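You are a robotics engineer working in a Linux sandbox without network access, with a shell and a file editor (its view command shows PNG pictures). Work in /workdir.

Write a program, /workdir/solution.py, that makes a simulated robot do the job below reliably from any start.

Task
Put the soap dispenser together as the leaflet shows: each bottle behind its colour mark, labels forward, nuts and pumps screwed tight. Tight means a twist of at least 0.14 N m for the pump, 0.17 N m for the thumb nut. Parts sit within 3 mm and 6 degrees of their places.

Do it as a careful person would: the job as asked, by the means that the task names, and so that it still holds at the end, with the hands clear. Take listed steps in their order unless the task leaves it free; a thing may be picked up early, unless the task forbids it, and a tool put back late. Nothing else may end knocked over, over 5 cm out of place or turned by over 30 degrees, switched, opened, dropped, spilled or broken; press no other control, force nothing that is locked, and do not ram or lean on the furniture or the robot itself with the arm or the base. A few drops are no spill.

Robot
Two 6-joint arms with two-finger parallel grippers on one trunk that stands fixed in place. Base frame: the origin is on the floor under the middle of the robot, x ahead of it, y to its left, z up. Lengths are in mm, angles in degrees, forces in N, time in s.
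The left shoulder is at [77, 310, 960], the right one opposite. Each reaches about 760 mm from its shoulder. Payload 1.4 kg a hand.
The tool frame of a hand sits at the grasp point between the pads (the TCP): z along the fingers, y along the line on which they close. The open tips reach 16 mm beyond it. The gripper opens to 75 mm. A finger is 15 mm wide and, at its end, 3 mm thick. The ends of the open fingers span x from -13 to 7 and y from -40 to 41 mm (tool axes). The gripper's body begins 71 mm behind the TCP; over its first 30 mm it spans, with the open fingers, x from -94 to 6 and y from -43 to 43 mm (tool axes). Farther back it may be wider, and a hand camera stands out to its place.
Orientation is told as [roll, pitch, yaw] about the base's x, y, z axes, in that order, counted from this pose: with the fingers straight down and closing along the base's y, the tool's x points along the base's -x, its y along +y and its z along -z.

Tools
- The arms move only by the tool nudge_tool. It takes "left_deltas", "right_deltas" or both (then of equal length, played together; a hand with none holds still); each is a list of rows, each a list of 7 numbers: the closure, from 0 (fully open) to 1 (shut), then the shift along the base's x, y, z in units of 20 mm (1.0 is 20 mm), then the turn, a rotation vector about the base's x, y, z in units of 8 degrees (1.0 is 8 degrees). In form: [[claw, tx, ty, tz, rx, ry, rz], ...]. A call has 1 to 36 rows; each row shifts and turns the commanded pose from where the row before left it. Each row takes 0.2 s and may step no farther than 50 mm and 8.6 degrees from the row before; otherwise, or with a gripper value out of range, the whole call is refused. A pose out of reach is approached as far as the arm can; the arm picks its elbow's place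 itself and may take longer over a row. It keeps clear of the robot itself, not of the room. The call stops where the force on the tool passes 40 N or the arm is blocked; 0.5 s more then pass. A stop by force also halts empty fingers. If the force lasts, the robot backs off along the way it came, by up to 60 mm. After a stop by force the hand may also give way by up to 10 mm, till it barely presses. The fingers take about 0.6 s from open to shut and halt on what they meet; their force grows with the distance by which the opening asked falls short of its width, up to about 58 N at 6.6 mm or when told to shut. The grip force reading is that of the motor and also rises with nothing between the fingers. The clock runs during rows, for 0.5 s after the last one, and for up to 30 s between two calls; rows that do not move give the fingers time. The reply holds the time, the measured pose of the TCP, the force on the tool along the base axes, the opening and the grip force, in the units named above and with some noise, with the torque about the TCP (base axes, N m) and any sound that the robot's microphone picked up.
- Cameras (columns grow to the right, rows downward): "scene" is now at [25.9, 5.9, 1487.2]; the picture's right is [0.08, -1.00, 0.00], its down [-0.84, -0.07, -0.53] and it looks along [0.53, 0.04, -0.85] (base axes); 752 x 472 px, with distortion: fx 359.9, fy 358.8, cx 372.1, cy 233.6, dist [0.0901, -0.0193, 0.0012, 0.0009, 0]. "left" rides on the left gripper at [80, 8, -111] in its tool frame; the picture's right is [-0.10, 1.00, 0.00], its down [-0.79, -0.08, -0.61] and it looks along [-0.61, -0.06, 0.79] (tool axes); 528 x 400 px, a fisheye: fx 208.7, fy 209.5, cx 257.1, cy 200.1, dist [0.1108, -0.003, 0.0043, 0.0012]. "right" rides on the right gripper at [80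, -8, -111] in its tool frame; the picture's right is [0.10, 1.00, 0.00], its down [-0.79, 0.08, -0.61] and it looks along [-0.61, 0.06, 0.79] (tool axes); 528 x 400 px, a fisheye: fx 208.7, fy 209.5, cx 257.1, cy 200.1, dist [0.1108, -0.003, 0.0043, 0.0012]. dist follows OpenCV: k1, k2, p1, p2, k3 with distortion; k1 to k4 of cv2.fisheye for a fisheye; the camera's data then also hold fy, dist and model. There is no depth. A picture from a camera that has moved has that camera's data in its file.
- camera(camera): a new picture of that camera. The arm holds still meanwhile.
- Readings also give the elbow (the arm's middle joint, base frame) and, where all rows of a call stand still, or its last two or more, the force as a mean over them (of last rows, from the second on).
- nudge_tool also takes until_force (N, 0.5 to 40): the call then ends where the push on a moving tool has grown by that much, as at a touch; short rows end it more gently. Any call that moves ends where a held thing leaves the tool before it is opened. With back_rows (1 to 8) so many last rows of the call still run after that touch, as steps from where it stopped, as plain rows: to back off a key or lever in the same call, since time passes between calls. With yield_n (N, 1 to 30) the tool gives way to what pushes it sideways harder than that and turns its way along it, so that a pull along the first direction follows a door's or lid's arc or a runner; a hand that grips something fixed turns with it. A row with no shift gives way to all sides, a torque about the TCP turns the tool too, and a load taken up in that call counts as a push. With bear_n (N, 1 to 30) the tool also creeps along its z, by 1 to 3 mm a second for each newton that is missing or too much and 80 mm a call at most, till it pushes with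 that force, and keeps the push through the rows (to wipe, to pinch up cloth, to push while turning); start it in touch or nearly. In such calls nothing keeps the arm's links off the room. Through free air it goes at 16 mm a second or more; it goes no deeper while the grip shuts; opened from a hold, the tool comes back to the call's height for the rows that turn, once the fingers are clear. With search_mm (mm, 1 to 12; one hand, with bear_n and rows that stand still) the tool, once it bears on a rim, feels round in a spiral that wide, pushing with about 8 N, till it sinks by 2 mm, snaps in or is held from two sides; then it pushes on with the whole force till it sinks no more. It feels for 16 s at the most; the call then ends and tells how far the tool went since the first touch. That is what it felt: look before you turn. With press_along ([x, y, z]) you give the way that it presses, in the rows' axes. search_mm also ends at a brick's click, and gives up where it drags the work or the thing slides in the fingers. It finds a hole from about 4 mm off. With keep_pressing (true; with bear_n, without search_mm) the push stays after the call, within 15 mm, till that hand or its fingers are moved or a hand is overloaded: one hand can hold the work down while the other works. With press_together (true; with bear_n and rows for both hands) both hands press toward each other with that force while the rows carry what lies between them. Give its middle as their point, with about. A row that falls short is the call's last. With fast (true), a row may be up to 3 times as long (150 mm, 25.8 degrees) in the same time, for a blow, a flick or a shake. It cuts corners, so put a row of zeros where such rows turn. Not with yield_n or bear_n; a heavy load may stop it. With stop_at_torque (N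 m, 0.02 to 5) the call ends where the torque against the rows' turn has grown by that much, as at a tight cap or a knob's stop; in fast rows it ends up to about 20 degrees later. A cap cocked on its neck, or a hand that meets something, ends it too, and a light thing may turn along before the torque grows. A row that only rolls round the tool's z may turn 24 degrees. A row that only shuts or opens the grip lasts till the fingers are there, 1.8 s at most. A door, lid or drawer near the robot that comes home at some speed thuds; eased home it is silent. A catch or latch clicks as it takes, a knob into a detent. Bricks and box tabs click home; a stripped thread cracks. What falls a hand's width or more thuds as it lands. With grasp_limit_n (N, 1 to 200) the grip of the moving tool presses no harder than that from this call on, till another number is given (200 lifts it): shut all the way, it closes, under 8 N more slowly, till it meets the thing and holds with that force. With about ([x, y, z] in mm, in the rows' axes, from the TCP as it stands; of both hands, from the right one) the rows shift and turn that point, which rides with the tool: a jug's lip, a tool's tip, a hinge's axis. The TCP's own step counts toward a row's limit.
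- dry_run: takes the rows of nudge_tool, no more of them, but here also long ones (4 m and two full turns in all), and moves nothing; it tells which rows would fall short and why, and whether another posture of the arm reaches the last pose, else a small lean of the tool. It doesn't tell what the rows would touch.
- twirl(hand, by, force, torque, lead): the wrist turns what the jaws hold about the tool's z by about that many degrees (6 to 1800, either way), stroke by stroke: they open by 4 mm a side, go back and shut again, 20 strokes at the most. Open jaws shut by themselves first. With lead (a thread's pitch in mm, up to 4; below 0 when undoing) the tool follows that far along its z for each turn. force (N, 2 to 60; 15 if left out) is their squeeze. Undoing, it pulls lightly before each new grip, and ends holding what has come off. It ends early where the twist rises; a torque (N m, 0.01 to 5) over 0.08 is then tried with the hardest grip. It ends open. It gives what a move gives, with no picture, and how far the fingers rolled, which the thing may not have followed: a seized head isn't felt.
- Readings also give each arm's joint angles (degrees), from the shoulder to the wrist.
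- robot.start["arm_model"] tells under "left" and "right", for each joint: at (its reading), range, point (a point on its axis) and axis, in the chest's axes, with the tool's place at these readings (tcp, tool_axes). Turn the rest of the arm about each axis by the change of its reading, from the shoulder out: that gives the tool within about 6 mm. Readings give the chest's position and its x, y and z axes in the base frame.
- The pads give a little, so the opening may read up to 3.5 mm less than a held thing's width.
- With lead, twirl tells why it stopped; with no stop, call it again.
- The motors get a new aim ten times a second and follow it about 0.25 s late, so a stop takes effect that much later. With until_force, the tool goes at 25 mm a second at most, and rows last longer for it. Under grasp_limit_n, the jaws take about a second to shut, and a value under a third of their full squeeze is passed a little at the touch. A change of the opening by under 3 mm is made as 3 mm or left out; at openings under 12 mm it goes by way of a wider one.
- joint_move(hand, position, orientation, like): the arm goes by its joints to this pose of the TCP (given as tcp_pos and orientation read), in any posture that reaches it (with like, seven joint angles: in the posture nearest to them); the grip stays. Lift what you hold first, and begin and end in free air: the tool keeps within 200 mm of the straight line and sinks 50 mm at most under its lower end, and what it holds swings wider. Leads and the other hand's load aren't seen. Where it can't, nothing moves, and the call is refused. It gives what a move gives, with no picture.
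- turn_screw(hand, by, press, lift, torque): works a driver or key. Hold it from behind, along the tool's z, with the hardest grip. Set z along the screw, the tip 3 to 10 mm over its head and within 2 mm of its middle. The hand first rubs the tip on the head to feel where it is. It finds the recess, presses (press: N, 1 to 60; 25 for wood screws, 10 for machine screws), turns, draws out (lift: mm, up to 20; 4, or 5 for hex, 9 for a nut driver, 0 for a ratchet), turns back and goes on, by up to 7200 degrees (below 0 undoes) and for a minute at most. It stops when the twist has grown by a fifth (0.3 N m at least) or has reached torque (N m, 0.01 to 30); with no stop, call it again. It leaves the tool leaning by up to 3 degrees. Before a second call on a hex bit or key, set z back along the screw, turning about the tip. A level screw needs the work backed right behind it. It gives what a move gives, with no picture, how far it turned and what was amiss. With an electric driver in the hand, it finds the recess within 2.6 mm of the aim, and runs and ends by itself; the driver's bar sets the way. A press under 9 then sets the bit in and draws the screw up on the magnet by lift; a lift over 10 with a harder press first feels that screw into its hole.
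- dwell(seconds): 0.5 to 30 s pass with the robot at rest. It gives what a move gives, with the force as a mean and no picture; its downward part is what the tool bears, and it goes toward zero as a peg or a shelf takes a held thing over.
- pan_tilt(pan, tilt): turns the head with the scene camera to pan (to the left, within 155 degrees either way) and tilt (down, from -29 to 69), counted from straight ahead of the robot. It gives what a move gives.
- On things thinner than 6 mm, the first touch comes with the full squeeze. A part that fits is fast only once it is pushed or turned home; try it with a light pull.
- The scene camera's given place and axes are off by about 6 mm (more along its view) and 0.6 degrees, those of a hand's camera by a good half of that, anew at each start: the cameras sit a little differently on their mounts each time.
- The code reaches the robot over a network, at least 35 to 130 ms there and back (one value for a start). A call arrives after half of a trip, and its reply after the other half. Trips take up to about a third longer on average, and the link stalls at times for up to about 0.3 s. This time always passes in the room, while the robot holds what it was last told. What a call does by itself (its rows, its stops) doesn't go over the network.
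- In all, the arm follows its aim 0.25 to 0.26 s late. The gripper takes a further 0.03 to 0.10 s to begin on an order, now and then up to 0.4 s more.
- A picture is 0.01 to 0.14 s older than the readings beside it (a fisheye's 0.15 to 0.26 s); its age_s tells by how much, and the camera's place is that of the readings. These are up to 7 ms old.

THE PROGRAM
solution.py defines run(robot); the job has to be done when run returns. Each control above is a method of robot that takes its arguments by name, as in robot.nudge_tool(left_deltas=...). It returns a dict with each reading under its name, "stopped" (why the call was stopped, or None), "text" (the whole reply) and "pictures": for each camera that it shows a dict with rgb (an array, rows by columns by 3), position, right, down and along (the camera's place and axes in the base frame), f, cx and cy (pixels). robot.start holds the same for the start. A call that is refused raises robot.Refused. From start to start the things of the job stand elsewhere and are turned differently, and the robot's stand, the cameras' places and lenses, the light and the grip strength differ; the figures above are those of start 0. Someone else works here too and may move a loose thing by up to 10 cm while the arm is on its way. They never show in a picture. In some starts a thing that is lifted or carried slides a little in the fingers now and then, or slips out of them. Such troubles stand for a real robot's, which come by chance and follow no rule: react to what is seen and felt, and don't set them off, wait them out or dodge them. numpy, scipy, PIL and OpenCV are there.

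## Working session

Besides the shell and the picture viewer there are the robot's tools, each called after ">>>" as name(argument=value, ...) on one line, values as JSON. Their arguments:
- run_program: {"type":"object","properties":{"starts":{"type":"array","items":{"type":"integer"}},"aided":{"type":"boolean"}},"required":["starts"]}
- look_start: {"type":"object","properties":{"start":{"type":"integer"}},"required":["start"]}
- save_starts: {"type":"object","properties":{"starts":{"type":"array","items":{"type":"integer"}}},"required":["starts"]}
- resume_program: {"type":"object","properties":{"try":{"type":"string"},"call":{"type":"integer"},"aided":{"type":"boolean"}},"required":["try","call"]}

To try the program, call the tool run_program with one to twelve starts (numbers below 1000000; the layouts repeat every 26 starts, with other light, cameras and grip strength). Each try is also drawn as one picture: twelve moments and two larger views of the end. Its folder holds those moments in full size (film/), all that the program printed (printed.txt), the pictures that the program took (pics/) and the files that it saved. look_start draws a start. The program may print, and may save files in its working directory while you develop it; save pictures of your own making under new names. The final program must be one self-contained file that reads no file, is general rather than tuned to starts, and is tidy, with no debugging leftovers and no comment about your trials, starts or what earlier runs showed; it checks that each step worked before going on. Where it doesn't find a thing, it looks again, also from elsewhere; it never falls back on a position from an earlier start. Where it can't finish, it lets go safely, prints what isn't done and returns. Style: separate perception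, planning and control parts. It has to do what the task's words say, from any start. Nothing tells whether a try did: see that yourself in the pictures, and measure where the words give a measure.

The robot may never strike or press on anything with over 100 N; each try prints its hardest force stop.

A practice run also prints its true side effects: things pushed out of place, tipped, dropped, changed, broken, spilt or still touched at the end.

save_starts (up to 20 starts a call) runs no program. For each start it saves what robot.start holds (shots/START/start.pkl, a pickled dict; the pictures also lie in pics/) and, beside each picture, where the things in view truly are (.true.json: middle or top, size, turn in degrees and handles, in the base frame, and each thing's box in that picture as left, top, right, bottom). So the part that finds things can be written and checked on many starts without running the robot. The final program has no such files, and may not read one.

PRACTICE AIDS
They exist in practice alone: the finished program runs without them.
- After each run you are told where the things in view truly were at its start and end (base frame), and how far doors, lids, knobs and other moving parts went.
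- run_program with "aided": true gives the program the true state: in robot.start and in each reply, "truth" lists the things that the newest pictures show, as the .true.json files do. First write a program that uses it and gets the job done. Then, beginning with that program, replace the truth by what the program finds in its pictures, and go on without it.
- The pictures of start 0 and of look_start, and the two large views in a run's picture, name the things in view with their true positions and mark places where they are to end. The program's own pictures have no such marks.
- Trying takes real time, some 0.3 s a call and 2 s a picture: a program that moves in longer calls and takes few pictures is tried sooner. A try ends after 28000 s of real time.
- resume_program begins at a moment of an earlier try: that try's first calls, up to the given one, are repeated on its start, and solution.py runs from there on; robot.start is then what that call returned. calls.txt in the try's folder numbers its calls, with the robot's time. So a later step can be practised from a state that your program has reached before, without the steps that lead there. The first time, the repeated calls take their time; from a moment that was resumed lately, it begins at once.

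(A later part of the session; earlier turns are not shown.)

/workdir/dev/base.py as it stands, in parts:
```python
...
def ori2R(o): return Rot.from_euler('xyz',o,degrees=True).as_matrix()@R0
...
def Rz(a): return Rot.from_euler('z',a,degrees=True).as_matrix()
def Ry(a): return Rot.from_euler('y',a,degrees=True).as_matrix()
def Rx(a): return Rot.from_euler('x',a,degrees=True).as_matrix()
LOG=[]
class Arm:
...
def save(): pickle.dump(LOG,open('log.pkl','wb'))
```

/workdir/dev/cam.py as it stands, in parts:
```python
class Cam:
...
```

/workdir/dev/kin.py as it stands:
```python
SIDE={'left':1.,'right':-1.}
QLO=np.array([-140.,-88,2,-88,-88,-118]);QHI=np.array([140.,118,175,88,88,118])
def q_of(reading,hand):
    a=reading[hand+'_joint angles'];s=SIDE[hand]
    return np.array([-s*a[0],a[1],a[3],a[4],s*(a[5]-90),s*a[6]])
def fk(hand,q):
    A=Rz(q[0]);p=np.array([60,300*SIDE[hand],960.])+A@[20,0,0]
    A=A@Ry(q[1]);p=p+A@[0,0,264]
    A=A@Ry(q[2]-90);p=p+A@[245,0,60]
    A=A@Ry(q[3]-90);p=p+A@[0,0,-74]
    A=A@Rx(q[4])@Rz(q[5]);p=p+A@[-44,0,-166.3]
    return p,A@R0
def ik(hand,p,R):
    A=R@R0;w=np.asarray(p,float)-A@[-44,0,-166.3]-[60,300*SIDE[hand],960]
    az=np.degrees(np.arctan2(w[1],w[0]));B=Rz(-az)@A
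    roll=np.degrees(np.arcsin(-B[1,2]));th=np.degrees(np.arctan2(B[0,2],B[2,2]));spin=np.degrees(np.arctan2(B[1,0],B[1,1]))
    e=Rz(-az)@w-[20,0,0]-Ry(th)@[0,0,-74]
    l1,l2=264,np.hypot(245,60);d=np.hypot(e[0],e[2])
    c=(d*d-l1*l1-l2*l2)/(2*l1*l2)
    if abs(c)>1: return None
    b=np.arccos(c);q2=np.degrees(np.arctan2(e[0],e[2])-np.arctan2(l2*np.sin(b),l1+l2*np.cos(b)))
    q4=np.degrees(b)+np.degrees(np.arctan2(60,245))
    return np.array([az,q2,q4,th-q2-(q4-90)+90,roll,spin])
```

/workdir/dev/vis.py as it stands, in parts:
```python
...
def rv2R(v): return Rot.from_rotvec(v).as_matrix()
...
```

```bash
cd /workdir; cp tmp/dims_2.2.pkl tmp/dims.pkl; cat > tmp/f5.py <<'E'
exec(open('tmp/common.py').read())
from scipy.optimize import least_squares
keys=pickle.load(open('tmp/poses4_2.2.pkl','rb'));Ls={};D={}
for run,s,i,p,R in keys:
    if run not in Ls: Ls[run]=pickle.load(open(f'runs/{run}/log.pkl','rb'))
    e=Ls[run][i];h=e['cam'];c=Cam(e['pic']);rd=e['read']
    tp=np.array(rd[h+'_tcp_pos']);tR=ori2R(rd[h+'_orientation']);q=ik(h,tp,tR)
    mp=tR.T@(c.p-tp);mR=tR.T@c.R
    D.setdefault((s,h),[]).append(dict(q=q,mp=mp,mR=mR,p=p,R=R,lag=e['qc']-q,tag=e['tag']))
pickle.dump(D,open('tmp/armdata.pkl','wb'))
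for k,L in D.items():
    h=k[1];mp=np.mean([e['mp'] for e in L],0);mR=Rot.from_matrix([e['mR'] for e in L]).mean().as_matrix()
    print(k,mp,np.std([e['mp'] for e in L],0),Rot.from_matrix(mR).as_rotvec(degrees=True))
    if k[0]==13:
      for e in L:
        tR=e['R']@mR.T;tp=e['p']-tR@mp;dq=ik(h,tp,tR)-e['q']
        print(e['q'].round(0),'dq',dq.round(1),'lag',e['lag'].round(1))
E
python3 tmp/f5.py | sed 's/  */ /g'
```

```text
(13, 'left') [ 80.59 8.07 -110.78] [0.39 0.28 0.18] [-28.42 -31.36 91.82]
[-30. 14. 97. 67. -5. -76.] dq [-1.7 -1.5 1.4 -1.7 2.7 2.1] lag [ 0.1 0.3 0.7 -0.5 -0.5 -0.8]
[-42. 8. 116. 53. 8. -61.] dq [-1.8 -0.8 0.7 -1.1 2.7 2. ] lag [-0.2 -1.2 0.2 0. 0.6 0.4]
[-39. 21. 89. 62. -0. -33.] dq [-1.9 -1. 1. -1.4 3.2 1.7] lag [ 0.2 1.2 -1.5 0.7 -0.5 0.7]
[-33. 26. 90. 63. 7. -48.] dq [-1.6 -1.3 1.3 -1.6 2.5 1.9] lag [-0.1 1.2 0.2 0.8 0.6 -0.6]
[-34. 19. 99. 49. -1. -35.] dq [-1.5 -0.8 0.7 -1.2 3.2 1.7] lag [-0.3 -1. 0.3 -0.7 -0.4 0.7]
[-45. 5. 115. 52. 1. -61.] dq [-1.9 -0.7 0.4 -1.1 2.9 2.4] lag [-0.6 -1.1 0.7 0.9 0.6 -0.5]
[-41. 1. 120. 35. -2. -32.] dq [-2.1 -1. 0.7 -0.9 3.6 1.6] lag [ 0.2 -1.3 0.8 -0.8 -0.5 0.9]
[-36. 1. 116. 43. -7. 14.] dq [-2. -0.9 0.5 -0.8 3.7 1.5] lag [ 0.1 -1.3 -1.1 0.8 -0.4 0.9]
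[-36. 18. 101. 56. 4. -13.] dq [-2. -1. 0.8 -1.2 3. 2.1] lag [ 0.2 0.9 -1. 0.3 0.8 -0.7]
[-21. -1. 124. 34. -4. 19.] dq [-1.8 -1.3 0.7 -0.6 3.3 1.4] lag [ 0.1 -1.2 1.1 -0.9 -0.2 1. ]
[-33. 16. 104. 51. 3. -35.] dq [-1.5 -1.2 1.1 -1.4 2.9 2. ] lag [-0.2 1. -1. 0.5 0.6 -1.2]
[-37. 8. 113. 50. 6. -24.] dq [-1.8 -0.9 0.6 -0.8 3.1 2. ] lag [-0.2 -1.1 0.8 -0.6 0.5 0.5]
[-35. 7. 110. 44. 6. -22.] dq [-2. -1.1 0.9 -1. 3.2 1.7] lag [ 0.2 -0.8 -0.7 -1.1 0.5 0.6]
[-37. -3. 119. 43. 7. -5.] dq [-2. -0.9 0.4 -0.5 3.4 1.9] lag [-0.6 -0.5 0.5 -0.8 0.7 0.8]
[-25. -17. 133. 39. -0. 75.] dq [-1.9 -1.3 0.2 0. 3.2 1.5] lag [ 0.3 -0.8 0.9 -0.8 -0.4 0.8]
[-19. 2. 123. 35. -8. 70.] dq [-1.5 -1.4 0.7 -0.5 3. 1.4] lag [ 0.3 0.6 -1.2 -0.8 -0.6 -0.7]
[ 6. -4. 123. 35. 3. -88.] dq [-1.1 -1.8 1.2 -0.8 1.9 1.3] lag [ 0.3 -0.6 0.3 0.5 0.5 -1. ]
[ 26. 18. 96. 58. -7. -27.] dq [-0.5 -1.6 1.8 -1.6 1.9 0.4] lag [ 0.3 0.9 -1.1 0.6 -0.6 0.6]
[ 16. 19. 92. 65. 8. -49.] dq [-0.5 -2. 2. -1.8 1.8 1. ] lag [-0.2 0.8 -0.9 0.3 0.6 -0.9]
[24. 30. 80. 60. -6. 9.] dq [-0.8 -1.5 1.9 -1.6 2.3 0.6] lag [ 0.4 0.8 -1. -0.7 -0.8 0.7]
[ 19. 2. 111. 57. 2. 22.] dq [-0.4 -1.4 0.9 -0.7 1.9 0.7] lag [-0.5 -1.4 0.9 -0.6 0.6 0.8]
[ 8. -1. 124. 34. -4. -4.] dq [-0.7 -1.5 0.8 -0.4 2.3 1.3] lag [-0.4 -1.5 1.2 -0.6 -0.5 -0.7]
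[ 20. -8. 125. 37. -2. 15.] dq [-0.7 -1.7 0.9 -0.5 1.9 0.6] lag [ 0.2 -1.2 1. 0.9 0.4 0.9]
[ 12. 14. 106. 36. -5. 24.] dq [-0.6 -1.4 1.2 -0.8 2.4 0.9] lag [-0.5 1. -1.2 -0.8 -0.4 0.9]
(13, 'right') [ 80.18 -7.82 -111.18] [0.28 0.39 0.18] [-30.56 -27.76 81.15]
[ 24. 31. 82. 61. 3. -32.] dq [ 0.1 -2.8 3.7 -3.5 -0.3 -1.4] lag [ 0.3 1.2 -1.3 -0.6 0.5 -0.9]
[31. 15. 98. 36. -3. 3.] dq [ 0.3 -2.5 2.9 -2.9 -0. -1.5] lag [ 0.3 -0.9 0.7 -0.9 -0.5 0.5]
[ 14. 17. 93. 53. 5. -28.] dq [ 0.1 -3. 3.3 -3.1 -0.2 -1.1] lag [-0.6 0.9 -1. 0.6 0.8 -0.5]
[ 15. 10. 106. 55. 4. -20.] dq [-0.3 -2.7 2.6 -2.8 0.2 -1.3] lag [ 0.2 -1.5 1.1 0.5 -0.3 0.8]
[ 13. 13. 101. 38. 7. -20.] dq [ 0.1 -2.8 2.9 -2.6 -0. -1.3] lag [-0.1 0.8 -0.8 -1.1 0.5 0.1]
[ 20. 13. 102. 39. 11. -41.] dq [-0.1 -2.7 2.8 -2.8 -0.3 -1.3] lag [ 0.3 0.7 0.7 0.8 0.8 -0.7]
[ 17. 23. 89. 68. 1. -16.] dq [ 0.2 -2.8 3.3 -3.5 0.2 -1.5] lag [-0.6 0.9 -1.2 0.8 -0.5 0.8]
[ 34. 13. 108. 33. 3. 33.] dq [ 0.4 -2.4 2.5 -2.8 -0.2 -1.6] lag [ 0.2 -1.5 0.8 -0.6 0.6 0.9]
[ 32. 20. 90. 62. -3. -12.] dq [ 0.8 -2.9 3.3 -3.5 -0.2 -1.7] lag [-0.4 1.1 -1.2 0.8 -0.4 -0.8]
[ 37. 18. 101. 54. -8. 75.] dq [ 0.6 -2.1 2.3 -2.7 0.4 -2.2] lag [ 0.5 -1.3 1.1 -0.9 -0.9 0.3]
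[26. 18. 94. 49. 4. 25.] dq [ 0.4 -2.9 3.5 -3.6 0.1 -1.2] lag [-0.4 -1.1 -1.2 -0.9 0.4 -0.9]
[ 32. 11. 112. 31. -3. 75.] dq [ 0.3 -2.4 2.3 -2.5 0.4 -1.7] lag [ 0.5 -1.3 0.9 -0.9 -0.7 0.6]
[60. 33. 74. 48. -6. -5.] dq [ 0.8 -2. 3.3 -3.7 -0.6 -1.6] lag [ 0.3 1.8 -2.1 1.3 -0.6 -0.6]
[ 60. 46. 54. 68. -6. -44.] dq [ 1. -2.3 4.2 -3.9 -0.8 -1.9] lag [-0. 1.5 -1.3 0.8 -0. -0.8]
[55. 34. 71. 59. 6. 5.] dq [ 1.1 -2. 3.3 -3.7 -0.8 -2.2] lag [-0.3 -0.8 -0.2 -0.2 0.7 0.8]
[59. 28. 85. 39. -3. 31.] dq [ 0.5 -1.4 2.4 -3.1 0.1 -1.7] lag [ 0.5 -1.2 0.4 -0.5 -0.8 0.7]
[50. 47. 48. 74. 6. 18.] dq [ 0.8 -3. 5.4 -4.9 -0.4 -1.8] lag [-0.3 2.1 -2.4 1.5 0.4 -0.8]
[57. 51. 44. 68. 4. 41.] dq [ 0.6 -2.9 5.4 -4.7 -0.1 -1.8] lag [ 0.2 1.5 -1.2 -0.8 -0.5 0.8]
[61. 44. 57. 70. 3. 73.] dq [ 0.5 -1.3 2.5 -3.3 0.4 -2.1] lag [ 0.4 -1.1 -0.3 1.2 -0.6 0.7]
[59. 37. 75. 55. -4. 97.] dq [ 1.1 -1.2 2. -2.6 0.3 -2.1] lag [-0.3 -1.5 0.8 -1. -0.7 0.6]
(3, 'left') [ 80.66 8.2 -110.84] [0.39 0.33 0.16] [-28.45 -31.35 91.73]
(3, 'right') [ 80.55 -7.65 -111.04] [0.26 0.23 0.23] [-30.56 -27.7 81.06]
(18, 'left') [ 80.24 8.33 -110.56] [0.49 0.36 0.18] [-28.44 -31.36 91.74]
(18, 'right') [ 80. -7.74 -111.24] [0.34 0.39 0.19] [-30.56 -27.72 81.07]
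```

```bash
cd /workdir; cat > tmp/f6.py <<'E'
exec(open('tmp/common.py').read())
from scipy.optimize import least_squares
MOUNT={}
for h in SIDE:
    mp=[];mR=[]
    for s in range(26):
        d=pickle.load(open(f'shots/{s}/start.pkl','rb'));c=Cam(d['pictures'][h]);tR=ori2R(d[h+'_orientation'])
        mp.append(tR.T@(c.p-d[h+'_tcp_pos']));mR.append(tR.T@c.R)
    MOUNT[h]=(np.mean(mp,0),Rot.from_matrix(mR).mean().as_matrix());print(h,MOUNT[h][0],np.std(mp,0),Rot.from_matrix(mR).mean().as_rotvec(degrees=True),Rot.from_matrix(mR).as_rotvec(degrees=True).std(0))
keys=pickle.load(open('tmp/poses4_2.2.pkl','rb'));Ls={};D={}
def torques(h,q):
    A=Rz(q[0]);p=A@[20,0,0];J=[(np.zeros(3),np.array([0,0,1.])),(p,A[:,1])];M=[]
    A=A@Ry(q[1]);M.append((1.4,p+A@[0,0,130],1));p=p+A@[0,0,264];J.append((p,A[:,1]))
    A=A@Ry(q[2]-90);M.append((1.,p+A@[120,0,50],2));p=p+A@[245,0,60];J.append((p,A[:,1]))
    A=A@Ry(q[3]-90);M.append((.45,p+A@[0,0,-55],3));p=p+A@[0,0,-74];J.append((p,A[:,0]))
    A=A@Rx(q[4]);J.append((p,A[:,2]));A=A@Rz(q[5]);M.append((1.,p+A@[-5,0,-65],5))
    return np.array([sum(np.cross(c-o,[0,0,-9.81*m])@a for m,c,k in M if k>=j) for j,(o,a) in enumerate(J)])/1000
prev={}
for run,s,i,p,R in keys:
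    if run not in Ls: Ls[run]=pickle.load(open(f'runs/{run}/log.pkl','rb'))
    e=Ls[run][i];h=e['cam'];c=Cam(e['pic']);mp,mR=MOUNT[h]
    tR=c.R@mR.T;q=ik(h,c.p-tR@mp,tR);dq=q-prev.get((s,h),q);prev[s,h]=q
    D.setdefault((s,h),[]).append(dict(q=q,p=p,R=R,lag=e['qc']-q,dir=np.tanh(dq/.5),tau=torques(h,q)))
pickle.dump((MOUNT,D),open('tmp/armdata.pkl','wb'))
def model(x,e,h,use):
    q=e['q'];dq=x[:6].copy()
    if 't' in use: dq+=x[12:18]*e['tau']
    if 'b' in use: dq+=x[18:24]*e['dir']
    if 'g' in use: dq+=x[24:30]*(q-[0,15,100,55,0,0])/50
    if 'l' in use: dq+=x[36:42]*e['lag']
    if 's' in use: dq+=x[42:48]*np.tanh(e['tau']/.05)
    tp,tR=fk(h,q+dq);mp,mR=MOUNT[h];p=tp+tR@(mp+x[6:9]);R=tR@rv2R(np.radians(x[9:12]))@mR
    if 'B' in use: o=np.array([60,300*SIDE[h],920]);Q=rv2R(np.radians(x[33:36]));p=o+Q@(p-o)+x[30:33];R=Q@R
    return p,R
def res(x,L,h,use):
    out=[]
    for e in L:
        p,R=model(x,e,h,use);f=np.array([0,-20,170.])
        out.append(np.r_[p+R@f-e['p']-e['R']@f,4*Rot.from_matrix(R@e['R'].T).as_rotvec(degrees=True)])
    return np.array(out)
if __name__=='__main__':
  for use in ('','t','tb','tg','tB','tl','ts','tbg','tbgB'):
    o=[]
    for k,L in D.items():
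        r=least_squares(lambda x:np.r_[res(x,L,k[1],use).ravel(),x*.15],np.zeros(48),loss='soft_l1');e=res(r.x,L,k[1],use)
        o.append(np.r_[np.sqrt((e[:,:3]**2).sum(1).mean()),np.sqrt((e[:,3:]**2).sum(1).mean())/4])
        if use=='tbg': print(k,*[n+str(r.x[i:i+6].round(1)) for n,i in (('off',0),('mnt',6),('tau',12),('bl',18),('g',24))])
    print(use,np.round(o,2).tolist())
E
time python3 tmp/f6.py | sed 's/  */ /g'
```

```text
left [ 80.36 8.03 -110.65] [0.46 0.44 0.19] [-28.47 -31.37 91.76] [0.05 0.07 0.06]
right [ 80.45 -7.72 -111.26] [0.29 0.3 0.18] [-30.58 -27.73 81.11] [0.05 0.08 0.04]
 [[2.72, 0.58], [3.74, 0.51], [1.82, 0.67], [1.88, 0.47], [4.75, 0.5], [2.81, 0.5]]
t [[2.51, 0.57], [2.49, 0.43], [1.73, 0.65], [1.86, 0.42], [3.27, 0.6], [2.44, 0.41]]
tb [[2.38, 0.46], [2.08, 0.32], [1.59, 0.55], [0.98, 0.26], [3.44, 0.53], [1.88, 0.34]]
tg [[1.84, 0.6], [1.96, 0.41], [1.58, 0.64], [1.65, 0.4], [2.06, 0.64], [1.99, 0.39]]
tB [[1.06, 0.33], [1.34, 0.33], [1.01, 0.38], [1.48, 0.39], [1.34, 0.33], [1.42, 0.28]]
tl [[2.48, 0.47], [2.14, 0.33], [1.66, 0.56], [1.12, 0.25], [3.44, 0.53], [1.92, 0.34]]
ts [[2.54, 0.56], [2.5, 0.43], [1.74, 0.64], [1.84, 0.41], [3.25, 0.61], [2.42, 0.41]]
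(13, 'left') off[-1.3 0.5 2.3 -2.1 2.6 1.3] mnt[-0.3 -0.5 -4. -0.3 -0.1 -0.3] tau[ 0. -0.2 -0.2 0.7 -0.7 -1. ] bl[-0.1 -0.1 -0. -0.1 -0.3 -0.2] g[ 0.4 1.1 -0.8 -0.2 0.5 -0.2]
(13, 'right') off[ 0.2 -6.8 6.1 -3.4 -0. -1. ] mnt[-0.4 0.2 -2. 0.2 -0.4 0.7] tau[-0. 0.6 -0.6 0.2 -0.6 -1.4] bl[-0.2 -0.2 -0.2 -0. -0.1 -0.2] g[ 0.5 -2.2 -0.3 -0.8 -0.3 -0.1]
(3, 'left') off[-1.1 2.6 -2.7 -1.6 2. -1.5] mnt[-3.3 0.7 -4.2 -0.4 -0. -0.4] tau[-0. -0.4 0.8 -1. -2.8 -1. ] bl[-0.2 -0. 0. -0. -0.1 -0.3] g[ 0. 2.4 -0.8 -1.5 -1.7 -0. ]
(3, 'right') off[ 0.2 -0.8 0.1 -0.9 -1.2 -2.1] mnt[-8.3 1.7 1.3 0.1 -0.7 -0.8] tau[-0. 0.1 0.1 1.1 -4. 0.6] bl[-0.2 -0.2 -0.1 -0.1 -0.1 -0.3] g[-0.1 0.4 0.4 0.9 -2.9 0. ]
(18, 'left') off[-0.3 -6.1 8.8 -3.9 0.6 1. ] mnt[-0.1 -0.4 -3.2 -0.3 -0.2 -0. ] tau[-0. 0.4 -1. 0.4 -1.2 -1.4] bl[-0.2 -0.1 -0. -0. -0.2 -0.2] g[ 1.1 -2.3 -1.3 -1.5 -1.2 -0.2]
(18, 'right') off[-0.5 3.3 -6.4 2.5 0.1 -0. ] mnt[ 4.6 0.2 -1.6 0. -0.1 -1.1] tau[-0. -0.2 0.9 1.5 -2.4 1.4] bl[-0.2 -0.1 0. 0. -0.2 -0.1] g[-0.4 1.9 0.7 1.5 -1.6 0.1]
tbg [[1.68, 0.49], [1.41, 0.32], [1.38, 0.55], [0.85, 0.25], [1.69, 0.57], [1.4, 0.33]]
tbgB [[0.62, 0.12], [0.6, 0.17], [0.64, 0.18], [0.75, 0.18], [0.57, 0.13], [0.75, 0.15]]
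real	1m51.438s
user	2m58.732s
sys	0m0.221s
```

```bash
cd /workdir; cat > tmp/e4.py <<'E'
def send(A,Q,hold=0):
    rows=[]
    for q in Q:
        P,R=fk(A.h,q);rv=Rot.from_matrix(R@A.R.T).as_rotvec(degrees=True);d=P-A.p
        k=int(np.ceil(max(np.linalg.norm(rv)/8.5,np.linalg.norm(d)/49,1e-6)))
        rows+=[[A.claw,*(d/20/k),*(rv/8/k)]]*k;A.p,A.R=P,R
    rows+=[[A.claw,0,0,0,0,0,0]]*hold
    for i in range(0,len(rows),36): A.last=A.r.nudge_tool(**{A.h+'_deltas':[[float(x) for x in r] for r in rows[i:i+36]]})
    l=A.last;h=A.h
    q=ik(h,np.array(l[h+'_tcp_pos']),ori2R(l[h+'_orientation']))
    LOG.append(dict(tag=TAG[0],h=h,qc=Q[-1],q=q,F=l[h+'_force'],T=l[h+'_wrist_torque'],t=l['time_s'],stop=l['stopped']))
    return q
TAG=['']
def run(robot):
    rng=np.random.default_rng(0);H=np.array([.35,1.15,1.0,.8,.55,.7]);S=np.array([1,1,-1,1,1,1])
    try:
      for h,q0 in (('left',np.array([-25,25,90,55,0,-20.])),('right',np.array([35,30,80,45,0,10.]))):
        A=Arm(robot,h);qa=ik(h,A.p,A.R);TAG[0]='go'
        send(A,[qa+(q0-qa)*i/25 for i in range(1,26)])
        TAG[0]='ramp';q=q0.copy()
        if h=='left':
          for sg in [1]*30+[-1]*45:
            q=q+sg*.1*S*np.array([.5,1,1,1,1,1]);send(A,[q])
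        for name,a0,a1,n,rep in (('A',1.6,.6,16,1),('B',2.2,.7,16,1),('C',2.2,.7,32,1),('D',1.5,.6,16,2),('E',1.25,1.25,14,1),('F',3,.8,24,1)):
            for k in range(7):
                TAG[0]='kick';send(A,[q0+rng.normal(0,2,6)*H]*2)
                TAG[0]=name;Q=[]
                for i,a in enumerate(np.linspace(a0,a1,n)): Q+=[q0+a*H*S*(-1)**i]*rep
                if name=='E': Q+=[q0+a*H*S*(-1)**i for i,a in enumerate((1.1,.9,.7))]
                send(A,Q+[q0])
        TAG[0]='go';qa=np.array([35*SIDE[h],5,100,75,0,0.]);send(A,[q0+(qa-q0)*i/25 for i in range(1,26)])
    finally: save()
E
cat dev/base.py dev/kin.py tmp/e4.py > solution.py
```

```text
(no output)
```

>>> run_program(starts=[0,1], aided=true)

```text
start 0: the program ran to its end; ended at 619 s after 247 calls; force stops 0; side effects: none; picture: runs/007_start0/film.png
truly, at the start (base frame, mm): dispenser holder middle [467.0, 77.0, 798.0], turned -64.0 degrees; shampoo refill bottle middle [546.0, 324.0, 806.0], turned -30.0 degrees; conditioner refill bottle middle [487.0, 420.0, 806.0], turned -119.0 degrees; body wash refill bottle middle [456.0, 303.0, 806.0], turned -143.0 degrees; lock plate middle [414.0, -154.0, 763.0], turned 6.0 degrees; drip pan middle [357.0, 403.0, 757.0], turned -83.0 degrees; pump middle [558.0, -134.0, 813.0], turned -84.0 degrees; pump middle [565.0, -204.0, 813.0], turned -84.0 degrees; pump middle [572.0, -274.0, 813.0], turned -84.0 degrees; thumb nut middle [373.0, -269.0, 756.0], turned -166.0 degrees; thumb nut middle [473.0, -277.0, 756.0], turned -61.0 degrees; note block middle [308.0, 585.0, 780.0], turned -86.0 degrees; bottle board middle [449.0, 390.0, 744.0], turned -83.0 degrees; steel cup middle [308.0, 680.0, 777.0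], turned -90.0 degrees; green caddy middle [485.0, 630.0, 772.0], turned -90.0 degrees; pump board middle [456.0, -215.0, 780.0], turned -84.0 degrees
truly, at the end (base frame, mm): dispenser holder middle [467.0, 77.0, 798.0], turned -64.0 degrees; shampoo refill bottle middle [546.0, 324.0, 806.0], turned -30.0 degrees; conditioner refill bottle middle [487.0, 420.0, 806.0], turned -119.0 degrees; body wash refill bottle middle [456.0, 303.0, 806.0], turned -143.0 degrees; lock plate middle [414.0, -154.0, 763.0], turned 6.0 degrees; drip pan middle [357.0, 403.0, 757.0], turned -83.0 degrees; pump middle [558.0, -134.0, 813.0], turned -84.0 degrees; pump middle [565.0, -204.0, 813.0], turned -84.0 degrees; pump middle [572.0, -274.0, 813.0], turned -84.0 degrees; thumb nut middle [373.0, -269.0, 756.0], turned -166.0 degrees; thumb nut middle [473.0, -277.0, 756.0], turned -61.0 degrees; note block middle [308.0, 585.0, 780.0], turned -86.0 degrees; bottle board middle [449.0, 390.0, 744.0], turned -83.0 degrees; steel cup middle [308.0, 680.0, 777.0], turned -90.0 degrees; green caddy middle [485.0, 630.0, 772.0], turned -90.0 degrees; pump board middle [456.0, -215.0, 780.0], turned -84.0 degrees

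start 1: the program ran to its end; ended at 618 s after 247 calls; force stops 0; side effects: none; picture: runs/007_start1/film.png
truly, at the start (base frame, mm): dispenser holder middle [429.0, 134.0, 798.0], turned -12.0 degrees; shampoo refill bottle middle [555.0, 401.0, 806.0], turned -81.0 degrees; conditioner refill bottle middle [479.0, 502.0, 806.0], turned -75.0 degrees; body wash refill bottle middle [444.0, 401.0, 806.0], turned -31.0 degrees; lock plate middle [413.0, -109.0, 763.0], turned 1.0 degrees; drip pan middle [351.0, 350.0, 757.0], turned 112.0 degrees; pump middle [559.0, -101.0, 813.0], turned -89.0 degrees; pump middle [560.0, -171.0, 813.0], turned -89.0 degrees; pump middle [561.0, -241.0, 813.0], turned -89.0 degrees; thumb nut middle [351.0, -220.0, 756.0], turned -89.0 degrees; thumb nut middle [480.0, -223.0, 756.0], turned 111.0 degrees; note block middle [308.0, 635.0, 780.0], turned -86.0 degrees; bottle board middle [443.0, 439.0, 744.0], turned -81.0 degrees; steel cup middle [308.0, 730.0, 777.0], turned -90.0 degrees; green caddy middle [485.0, 680.0, 772.0], turned -90.0 degrees; pump board middle [450.0, -173.0, 780.0], turned -89.0 degrees
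truly, at the end (base frame, mm): dispenser holder middle [429.0, 134.0, 798.0], turned -12.0 degrees; shampoo refill bottle middle [555.0, 401.0, 806.0], turned -81.0 degrees; conditioner refill bottle middle [479.0, 502.0, 806.0], turned -75.0 degrees; body wash refill bottle middle [444.0, 401.0, 806.0], turned -31.0 degrees; lock plate middle [413.0, -109.0, 763.0], turned 1.0 degrees; drip pan middle [351.0, 350.0, 757.0], turned 112.0 degrees; pump middle [559.0, -101.0, 813.0], turned -89.0 degrees; pump middle [560.0, -171.0, 813.0], turned -89.0 degrees; pump middle [561.0, -241.0, 813.0], turned -89.0 degrees; thumb nut middle [351.0, -220.0, 756.0], turned -89.0 degrees; thumb nut middle [480.0, -223.0, 756.0], turned 111.0 degrees; note block middle [308.0, 635.0, 780.0], turned -86.0 degrees; bottle board middle [443.0, 439.0, 744.0], turned -81.0 degrees; steel cup middle [308.0, 730.0, 777.0], turned -90.0 degrees; green caddy middle [485.0, 680.0, 772.0], turned -90.0 degrees; pump board middle [450.0, -173.0, 780.0], turned -89.0 degrees
```

```bash
cd /workdir; cat > tmp/g1.py <<'E'
exec(open('tmp/common.py').read())
import matplotlib
E
python3 -c "import matplotlib" 2>&1 | tail -1; cat > tmp/g1.py <<'E'
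exec(open('tmp/common.py').read())
for run in sorted(glob.glob('runs/007_*')):
    L=pickle.load(open(run+'/log.pkl','rb'))
    R=np.array([e['qc']-e['q'] for e in L if e['tag']=='ramp'])
    if run.endswith('0'):
        for j in range(6): print(j,' '.join('%.2f'%x for x in R[:,j]))
    for h in SIDE:
        for n in 'ABCDEF':
            X=[e for e in L if e['tag']==n and e['h']==h];lag=np.array([e['qc']-e['q'] for e in X]);P=np.array([fk(h,e['q'])[0] for e in X])
            print(run[-1],h,n,'mean',lag.mean(0),'sd',lag.std(0),'pos sd',P.std(0))
E
python3 tmp/g1.py | sed 's/  */ /g'
```

```text
ModuleNotFoundError: No module named 'matplotlib'
0 -0.14 -0.15 -0.12 -0.02 0.01 0.00 0.05 -0.01 0.12 0.14 0.14 0.15 0.24 0.29 0.29 0.29 0.33 0.36 0.43 0.46 0.51 0.56 0.59 0.57 0.55 0.50 0.53 0.57 0.60 0.64 0.59 0.52 0.48 0.43 0.41 0.29 0.27 0.21 0.23 0.14 0.07 0.09 0.08 0.04 0.05 -0.02 0.02 0.02 -0.08 -0.13 -0.14 -0.19 -0.22 -0.29 -0.34 -0.35 -0.30 -0.32 -0.22 -0.24 -0.31 -0.30 -0.36 -0.43 -0.46 -0.48 -0.31 -0.36 -0.43 -0.43 -0.30 -0.40 -0.42 -0.36 -0.40
1 0.97 1.07 1.12 1.16 1.26 1.03 1.11 0.92 1.00 1.08 0.76 0.84 0.90 1.02 1.11 0.85 0.93 1.02 0.79 0.91 0.89 1.11 0.66 0.72 0.82 0.89 0.71 0.85 0.95 1.03 0.91 0.80 0.70 0.60 0.50 0.44 0.34 0.22 0.11 0.00 -0.13 -0.21 -0.32 -0.41 -0.46 -0.51 -0.60 -0.70 -0.94 -0.99 -1.05 -1.11 -1.21 -1.33 -1.33 -1.43 -1.45 -1.53 -1.53 -1.49 -1.51 -1.47 -1.61 -1.45 -1.38 -1.39 -1.38 -1.26 -1.30 -1.25 -1.39 -1.19 -1.27 -1.33 -1.43
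2 -0.91 -0.99 -1.04 -1.09 -1.21 -1.09 -1.17 -0.82 -0.87 -0.92 -0.70 -0.70 -0.70 -0.83 -0.92 -0.72 -0.78 -0.86 -0.66 -0.79 -0.83 -1.08 -0.61 -0.69 -0.77 -0.82 -0.72 -0.86 -0.98 -1.06 -0.93 -0.81 -0.68 -0.58 -0.46 -0.40 -0.30 -0.18 -0.08 0.02 0.20 0.28 0.39 0.50 0.52 0.50 0.59 0.71 0.90 0.91 0.85 0.67 0.74 0.89 0.26 0.38 0.31 0.50 0.70 0.74 0.89 0.73 0.89 0.59 0.67 0.63 0.58 0.42 0.47 0.53 0.69 0.32 0.44 0.55 0.68
3 -0.55 -0.36 -0.26 -0.21 -0.07 0.03 0.12 0.16 0.23 0.34 0.25 0.18 0.22 0.36 0.46 0.33 0.41 0.51 0.25 0.35 0.42 0.65 0.44 0.45 0.53 0.61 0.39 0.48 0.64 0.73 0.62 0.52 0.39 0.29 0.17 0.14 0.04 -0.07 -0.15 -0.25 -0.42 -0.52 -0.62 -0.73 -0.51 -0.32 -0.41 -0.54 -0.70 -0.70 -0.61 -0.50 -0.57 -0.76 -0.45 -0.44 -0.36 -0.57 -0.66 -0.67 -0.75 -0.60 -0.72 -0.46 -0.53 -0.57 -0.51 -0.45 -0.40 -0.49 -0.61 -0.43 -0.47 -0.63 -0.74
4 0.34 0.47 0.56 0.47 0.45 0.62 0.72 0.81 0.59 0.59 0.55 0.62 0.37 0.36 0.46 0.44 0.53 0.63 0.54 0.63 0.70 0.51 0.46 0.51 0.62 0.72 0.65 0.42 0.42 0.52 0.42 0.32 0.22 0.12 0.01 0.05 -0.05 -0.15 -0.25 -0.34 -0.35 -0.44 -0.55 -0.61 -0.60 -0.73 -0.81 -0.92 -0.59 -0.56 -0.51 -0.50 -0.61 -0.49 -0.56 -0.71 -0.78 -0.55 -0.64 -0.57 -0.49 -0.65 -0.70 -0.49 -0.51 -0.58 -0.72 -0.56 -0.49 -0.59 -0.69 -0.52 -0.57 -0.62 -0.49
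5 0.63 0.69 0.70 0.46 0.38 0.55 0.66 0.46 0.59 0.61 0.49 0.63 0.50 0.50 0.65 0.62 0.63 0.75 0.46 0.47 0.58 0.68 0.42 0.40 0.56 0.67 0.40 0.43 0.45 0.55 0.46 0.38 0.26 0.16 0.03 0.00 -0.13 -0.22 -0.29 -0.35 -0.43 -0.50 -0.64 -0.45 -0.43 -0.52 -0.51 -0.65 -0.42 -0.52 -0.47 -0.46 -0.58 -0.47 -0.56 -0.61 -0.71 -0.75 -0.61 -0.65 -0.65 -0.71 -0.50 -0.50 -0.53 -0.46 -0.39 -0.50 -0.60 -0.36 -0.44 -0.50 -0.54 -0.35 -0.37
0 left A mean [ 0.03 -0.51 -0.33 0.14 0.29 -0.03] sd [0.15 0.28 0.32 0.19 0.04 0.1 ] pos sd [1.9 1.2 1.1]
0 left B mean [-0.14 -0.23 -0.52 0.06 0.04 0.11] sd [0.19 0.49 0.13 0.09 0.22 0.16] pos sd [0.87 1.41 2.66]
0 left C mean [-0.14 -0.21 -0.24 0.02 0.04 0.23] sd [0.09 0.45 0.22 0.15 0.14 0.14] pos sd [0.87 1.13 2.51]
0 left D mean [-0.18 -0.03 -0.35 0.07 0.01 0.43] sd [0.04 0.11 0.12 0.16 0.02 0.04] pos sd [0.37 0.27 0.76]
0 left E mean [-0.41 -0.5 -0.48 0.12 0.21 0.37] sd [0.09 0.52 0.22 0.19 0.22 0.18] pos sd [0.82 1.44 2.97]
0 left F mean [-0.24 -0.12 -0.44 0.28 -0.02 0.35] sd [0.08 0.09 0.13 0.1 0.08 0.08] pos sd [0.55 0.5 0.71]
0 right A mean [-0.06 -0.13 -0. -0.09 0.21 0.01] sd [0.1 0.57 0.41 0.41 0.14 0.2 ] pos sd [2.34 1.34 3.39]
0 right B mean [-0.09 -0.09 -0.26 -0.01 0.11 -0.12] sd [0.14 0.42 0.12 0.26 0.09 0.09] pos sd [1.26 1.36 3.03]
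0 right C mean [-0.14 -0.31 -0.1 -0.11 0.08 0.07] sd [0.09 0.41 0.33 0.27 0.15 0.15] pos sd [1.21 1.42 2.87]
0 right D mean [-0.15 -0.32 -0.25 0.02 0.16 0.12] sd [0.06 0.1 0.11 0.08 0.07 0.06] pos sd [0.35 0.48 0.81]
0 right E mean [-0.19 -1.05 -0.68 -0.03 0.17 0.15] sd [0.1 0.25 0.21 0.25 0.24 0.29] pos sd [1.12 0.94 2.15]
0 right F mean [-0.34 -0.21 -0.87 0.56 0.33 0.25] sd [0.04 0.1 0.11 0.13 0.04 0.05] pos sd [0.47 0.44 0.64]
1 left A mean [-0.03 -0.16 -0.65 0.26 0.29 -0.01] sd [0.09 0.29 0.34 0.24 0.08 0.1 ] pos sd [2.08 0.62 1.16]
1 left B mean [-0.18 -0.17 -0.61 0.21 0.07 0.08] sd [0.08 0.4 0.29 0.14 0.2 0.21] pos sd [1.14 0.85 1.9 ]
1 left C mean [-0.18 -0.07 -0.33 0.08 0.11 0.17] sd [0.06 0.46 0.23 0.11 0.16 0.13] pos sd [0.62 0.67 1.98]
1 left D mean [-0.28 0.03 -0.42 0.03 0.05 0.48] sd [0.06 0.2 0.24 0.1 0.05 0.12] pos sd [0.93 0.34 1.25]
1 left E mean [-0.33 -0.26 -0.37 0.02 0.25 0.36] sd [0.06 0.48 0.35 0.28 0.21 0.28] pos sd [1. 1.28 3.34]
1 left F mean [-0.25 -0.08 -0.57 0.36 0.01 0.28] sd [0.08 0.19 0.23 0.1 0.08 0.07] pos sd [0.59 0.76 0.62]
1 right A mean [-0.04 -0.23 0.04 -0.04 0.22 0. ] sd [0.07 0.76 0.26 0.25 0.17 0.21] pos sd [1.48 1.15 4.65]
1 right B mean [-0.13 -0.06 -0.5 0.12 0.21 -0. ] sd [0.07 0.54 0.25 0.12 0.13 0.07] pos sd [1.11 0.57 3.32]
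1 right C mean [-0.17 -0.24 -0.05 -0.06 0.07 0.13] sd [0.12 0.47 0.24 0.27 0.14 0.12] pos sd [0.87 1.28 3.05]
1 right D mean [-0.18 -0.37 -0.05 -0.05 0.2 0.21] sd [0.07 0.18 0.16 0.17 0.04 0.09] pos sd [0.53 0.48 1.78]
1 right E mean [-0.28 -1.11 -0.44 -0.1 0.19 0.21] sd [0.11 0.12 0.37 0.26 0.3 0.25] pos sd [1.23 0.89 2.13]
1 right F mean [-0.33 -0.3 -0.65 0.47 0.34 0.24] sd [0.08 0.16 0.24 0.18 0.07 0.07] pos sd [0.8 0.43 1.09]
```

```bash
cd /workdir && ls && ls dev tmp runs && cat dev/base.py dev/kin.py dev/cam.py
```

```text
dev
pics
runs
shots
solution.py
start0
tmp
dev:
base.py
cam.py
e1.py
kin.py
vis.py

runs:
003_start7
004_start0
005_start0
006_start13
006_start18
006_start3
007_start0
007_start1

tmp:
a.png
armdata.pkl
b.png
common.py
crop.py
dims.pkl
dims_1.5.pkl
dims_2.2.pkl
e2.py
e3.py
e4.py
f1.py
f2.py
f3.py
f4.py
f5.py
f6.py
g1.py
hold_poses.pkl
hold_poses2.pkl
kin1.py
kin2.py
m0.png
m12.png
m18.png
m24.png
m6.png
mont.py
o1
o2
poses3.pkl
poses4.pkl
poses4_1.5.pkl
poses4_2.2.pkl
rect.py
shapes0.py
sheet.py
tr.py
z.py
import numpy as np, cv2, pickle, time
from scipy.spatial.transform import Rotation as Rot
R0=np.diag([-1.,1.,-1.])
def ori2R(o): return Rot.from_euler('xyz',o,degrees=True).as_matrix()@R0
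def R2ori(R): return Rot.from_matrix(R@R0).as_euler('xyz',degrees=True)
def Rz(a): return Rot.from_euler('z',a,degrees=True).as_matrix()
def Ry(a): return Rot.from_euler('y',a,degrees=True).as_matrix()
def Rx(a): return Rot.from_euler('x',a,degrees=True).as_matrix()
LOG=[]
class Arm:
    def __init__(s,robot,h):
        s.r=robot;s.h=h;s.last=robot.start
        s.p=np.array(robot.start[h+'_tcp_pos'],float);s.R=ori2R(robot.start[h+'_orientation']);s.claw=0
    def show(s,tag=''):
        l=s.last;h=s.h
        print(tag,h,'t',l['time_s'],'cmd',s.p.round(1),R2ori(s.R).round(1),'read',l[h+'_tcp_pos'],l[h+'_orientation'],'F',l[h+'_force'],'T',l[h+'_wrist_torque'],'w',l[h+'_gripper_width'],l[h+'_grasp_force'],'q',l[h+'_joint angles'],'stop',l['stopped'])
    def go(s,p=None,R=None,claw=None,step=30,rstep=7,hold=1,**kw):
        p=s.p if p is None else np.array(p,float);R=s.R if R is None else R
        if claw is not None: s.claw=claw
        d=p-s.p;rv=Rot.from_matrix(R@s.R.T).as_rotvec(degrees=True)
        n=max(1,int(np.ceil(max(np.linalg.norm(d)/step,np.linalg.norm(rv)/rstep))))
        rows=[[s.claw,*(d/n/20),*(rv/n/8)]]*n+[[s.claw,0,0,0,0,0,0]]*hold
        for i in range(0,len(rows),36):
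            s.last=s.r.nudge_tool(**{s.h+'_deltas':[[float(x) for x in r] for r in rows[i:i+36]]},**kw)
        s.p=p;s.R=R
        s.show()
        return s.last
    def pic(s,cam=None,tag=''):
        r=s.r.camera(camera=cam or s.h)
        LOG.append(dict(tag=tag,cam=cam or s.h,reply=r,cmd=(s.p.copy(),s.R.copy())))
        return r
def save(): pickle.dump(LOG,open('log.pkl','wb'))
SIDE={'left':1.,'right':-1.}
QLO=np.array([-140.,-88,2,-88,-88,-118]);QHI=np.array([140.,118,175,88,88,118])
def q_of(reading,hand):
    a=reading[hand+'_joint angles'];s=SIDE[hand]
    return np.array([-s*a[0],a[1],a[3],a[4],s*(a[5]-90),s*a[6]])
def fk(hand,q):
    A=Rz(q[0]);p=np.array([60,300*SIDE[hand],960.])+A@[20,0,0]
    A=A@Ry(q[1]);p=p+A@[0,0,264]
    A=A@Ry(q[2]-90);p=p+A@[245,0,60]
    A=A@Ry(q[3]-90);p=p+A@[0,0,-74]
    A=A@Rx(q[4])@Rz(q[5]);p=p+A@[-44,0,-166.3]
    return p,A@R0
def ik(hand,p,R):
    A=R@R0;w=np.asarray(p,float)-A@[-44,0,-166.3]-[60,300*SIDE[hand],960]
    az=np.degrees(np.arctan2(w[1],w[0]));B=Rz(-az)@A
    roll=np.degrees(np.arcsin(-B[1,2]));th=np.degrees(np.arctan2(B[0,2],B[2,2]));spin=np.degrees(np.arctan2(B[1,0],B[1,1]))
    e=Rz(-az)@w-[20,0,0]-Ry(th)@[0,0,-74]
    l1,l2=264,np.hypot(245,60);d=np.hypot(e[0],e[2])
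    c=(d*d-l1*l1-l2*l2)/(2*l1*l2)
    if abs(c)>1: return None
    b=np.arccos(c);q2=np.degrees(np.arctan2(e[0],e[2])-np.arctan2(l2*np.sin(b),l1+l2*np.cos(b)))
    q4=np.degrees(b)+np.degrees(np.arctan2(60,245))
    return np.array([az,q2,q4,th-q2-(q4-90)+90,roll,spin])
class Cam:
    def __init__(s,d):
        s.rgb=d['rgb'];s.p=np.array(d['position'],float)
        M=np.array([d['right'],d['down'],d['along']],float).T
        u,_,v=np.linalg.svd(M);s.R=u@v
        s.fx=d['f'];s.fy=d.get('fy',d['f']);s.cx=d['cx'];s.cy=d['cy'];s.k=np.array(d['dist'],float);s.fish=d.get('model')=='fisheye'
    def projc(s,X):
        k=s.k
        if s.fish:
            r=np.hypot(X[...,0],X[...,1])+1e-9;t=np.arctan2(r,X[...,2]);t2=t*t
            g=t*(1+t2*(k[0]+t2*(k[1]+t2*(k[2]+t2*k[3]))))/r
            x,y=X[...,0]*g,X[...,1]*g
        else:
            z=np.maximum(X[...,2],1e-3);a,b=X[...,0]/z,X[...,1]/z;r2=np.minimum(a*a+b*b,4)
            g=1+r2*(k[0]+r2*(k[1]+r2*k[4]))
            x=a*g+2*k[2]*a*b+k[3]*(r2+2*a*a);y=b*g+k[2]*(r2+2*b*b)+2*k[3]*a*b
        return np.stack([s.fx*x+s.cx,s.fy*y+s.cy],-1)
    def proj(s,P): return s.projc((np.asarray(P,float)-s.p)@s.R)
    def rayc(s,uv):
        uv=np.asarray(uv,float);x=(uv[...,0]-s.cx)/s.fx;y=(uv[...,1]-s.cy)/s.fy;k=s.k
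        if s.fish:
            rd=np.hypot(x,y)+1e-12;t=rd.copy()
            for _ in range(12):
                t2=t*t;t=t-(t*(1+t2*(k[0]+t2*(k[1]+t2*(k[2]+t2*k[3]))))-rd)/(1+t2*(3*k[0]+t2*(5*k[1]+t2*(7*k[2]+t2*9*k[3]))))
            return np.stack([np.sin(t)*x/rd,np.sin(t)*y/rd,np.cos(t)],-1)
        a,b=x.copy(),y.copy()
        for _ in range(20):
            r2=a*a+b*b;g=1+r2*(k[0]+r2*(k[1]+r2*k[4]))
            a,b=(x-2*k[2]*a*b-k[3]*(r2+2*a*a))/g,(y-k[2]*(r2+2*b*b)-2*k[3]*a*b)/g
        d=np.stack([a,b,np.ones_like(a)],-1);return d/np.linalg.norm(d,axis=-1,keepdims=True)
    def ray(s,uv): return s.rayc(uv)@s.R.T
    def onz(s,uv,z):
        d=s.ray(uv);return s.p+d*((z-s.p[2])/d[...,2])[...,None]
```

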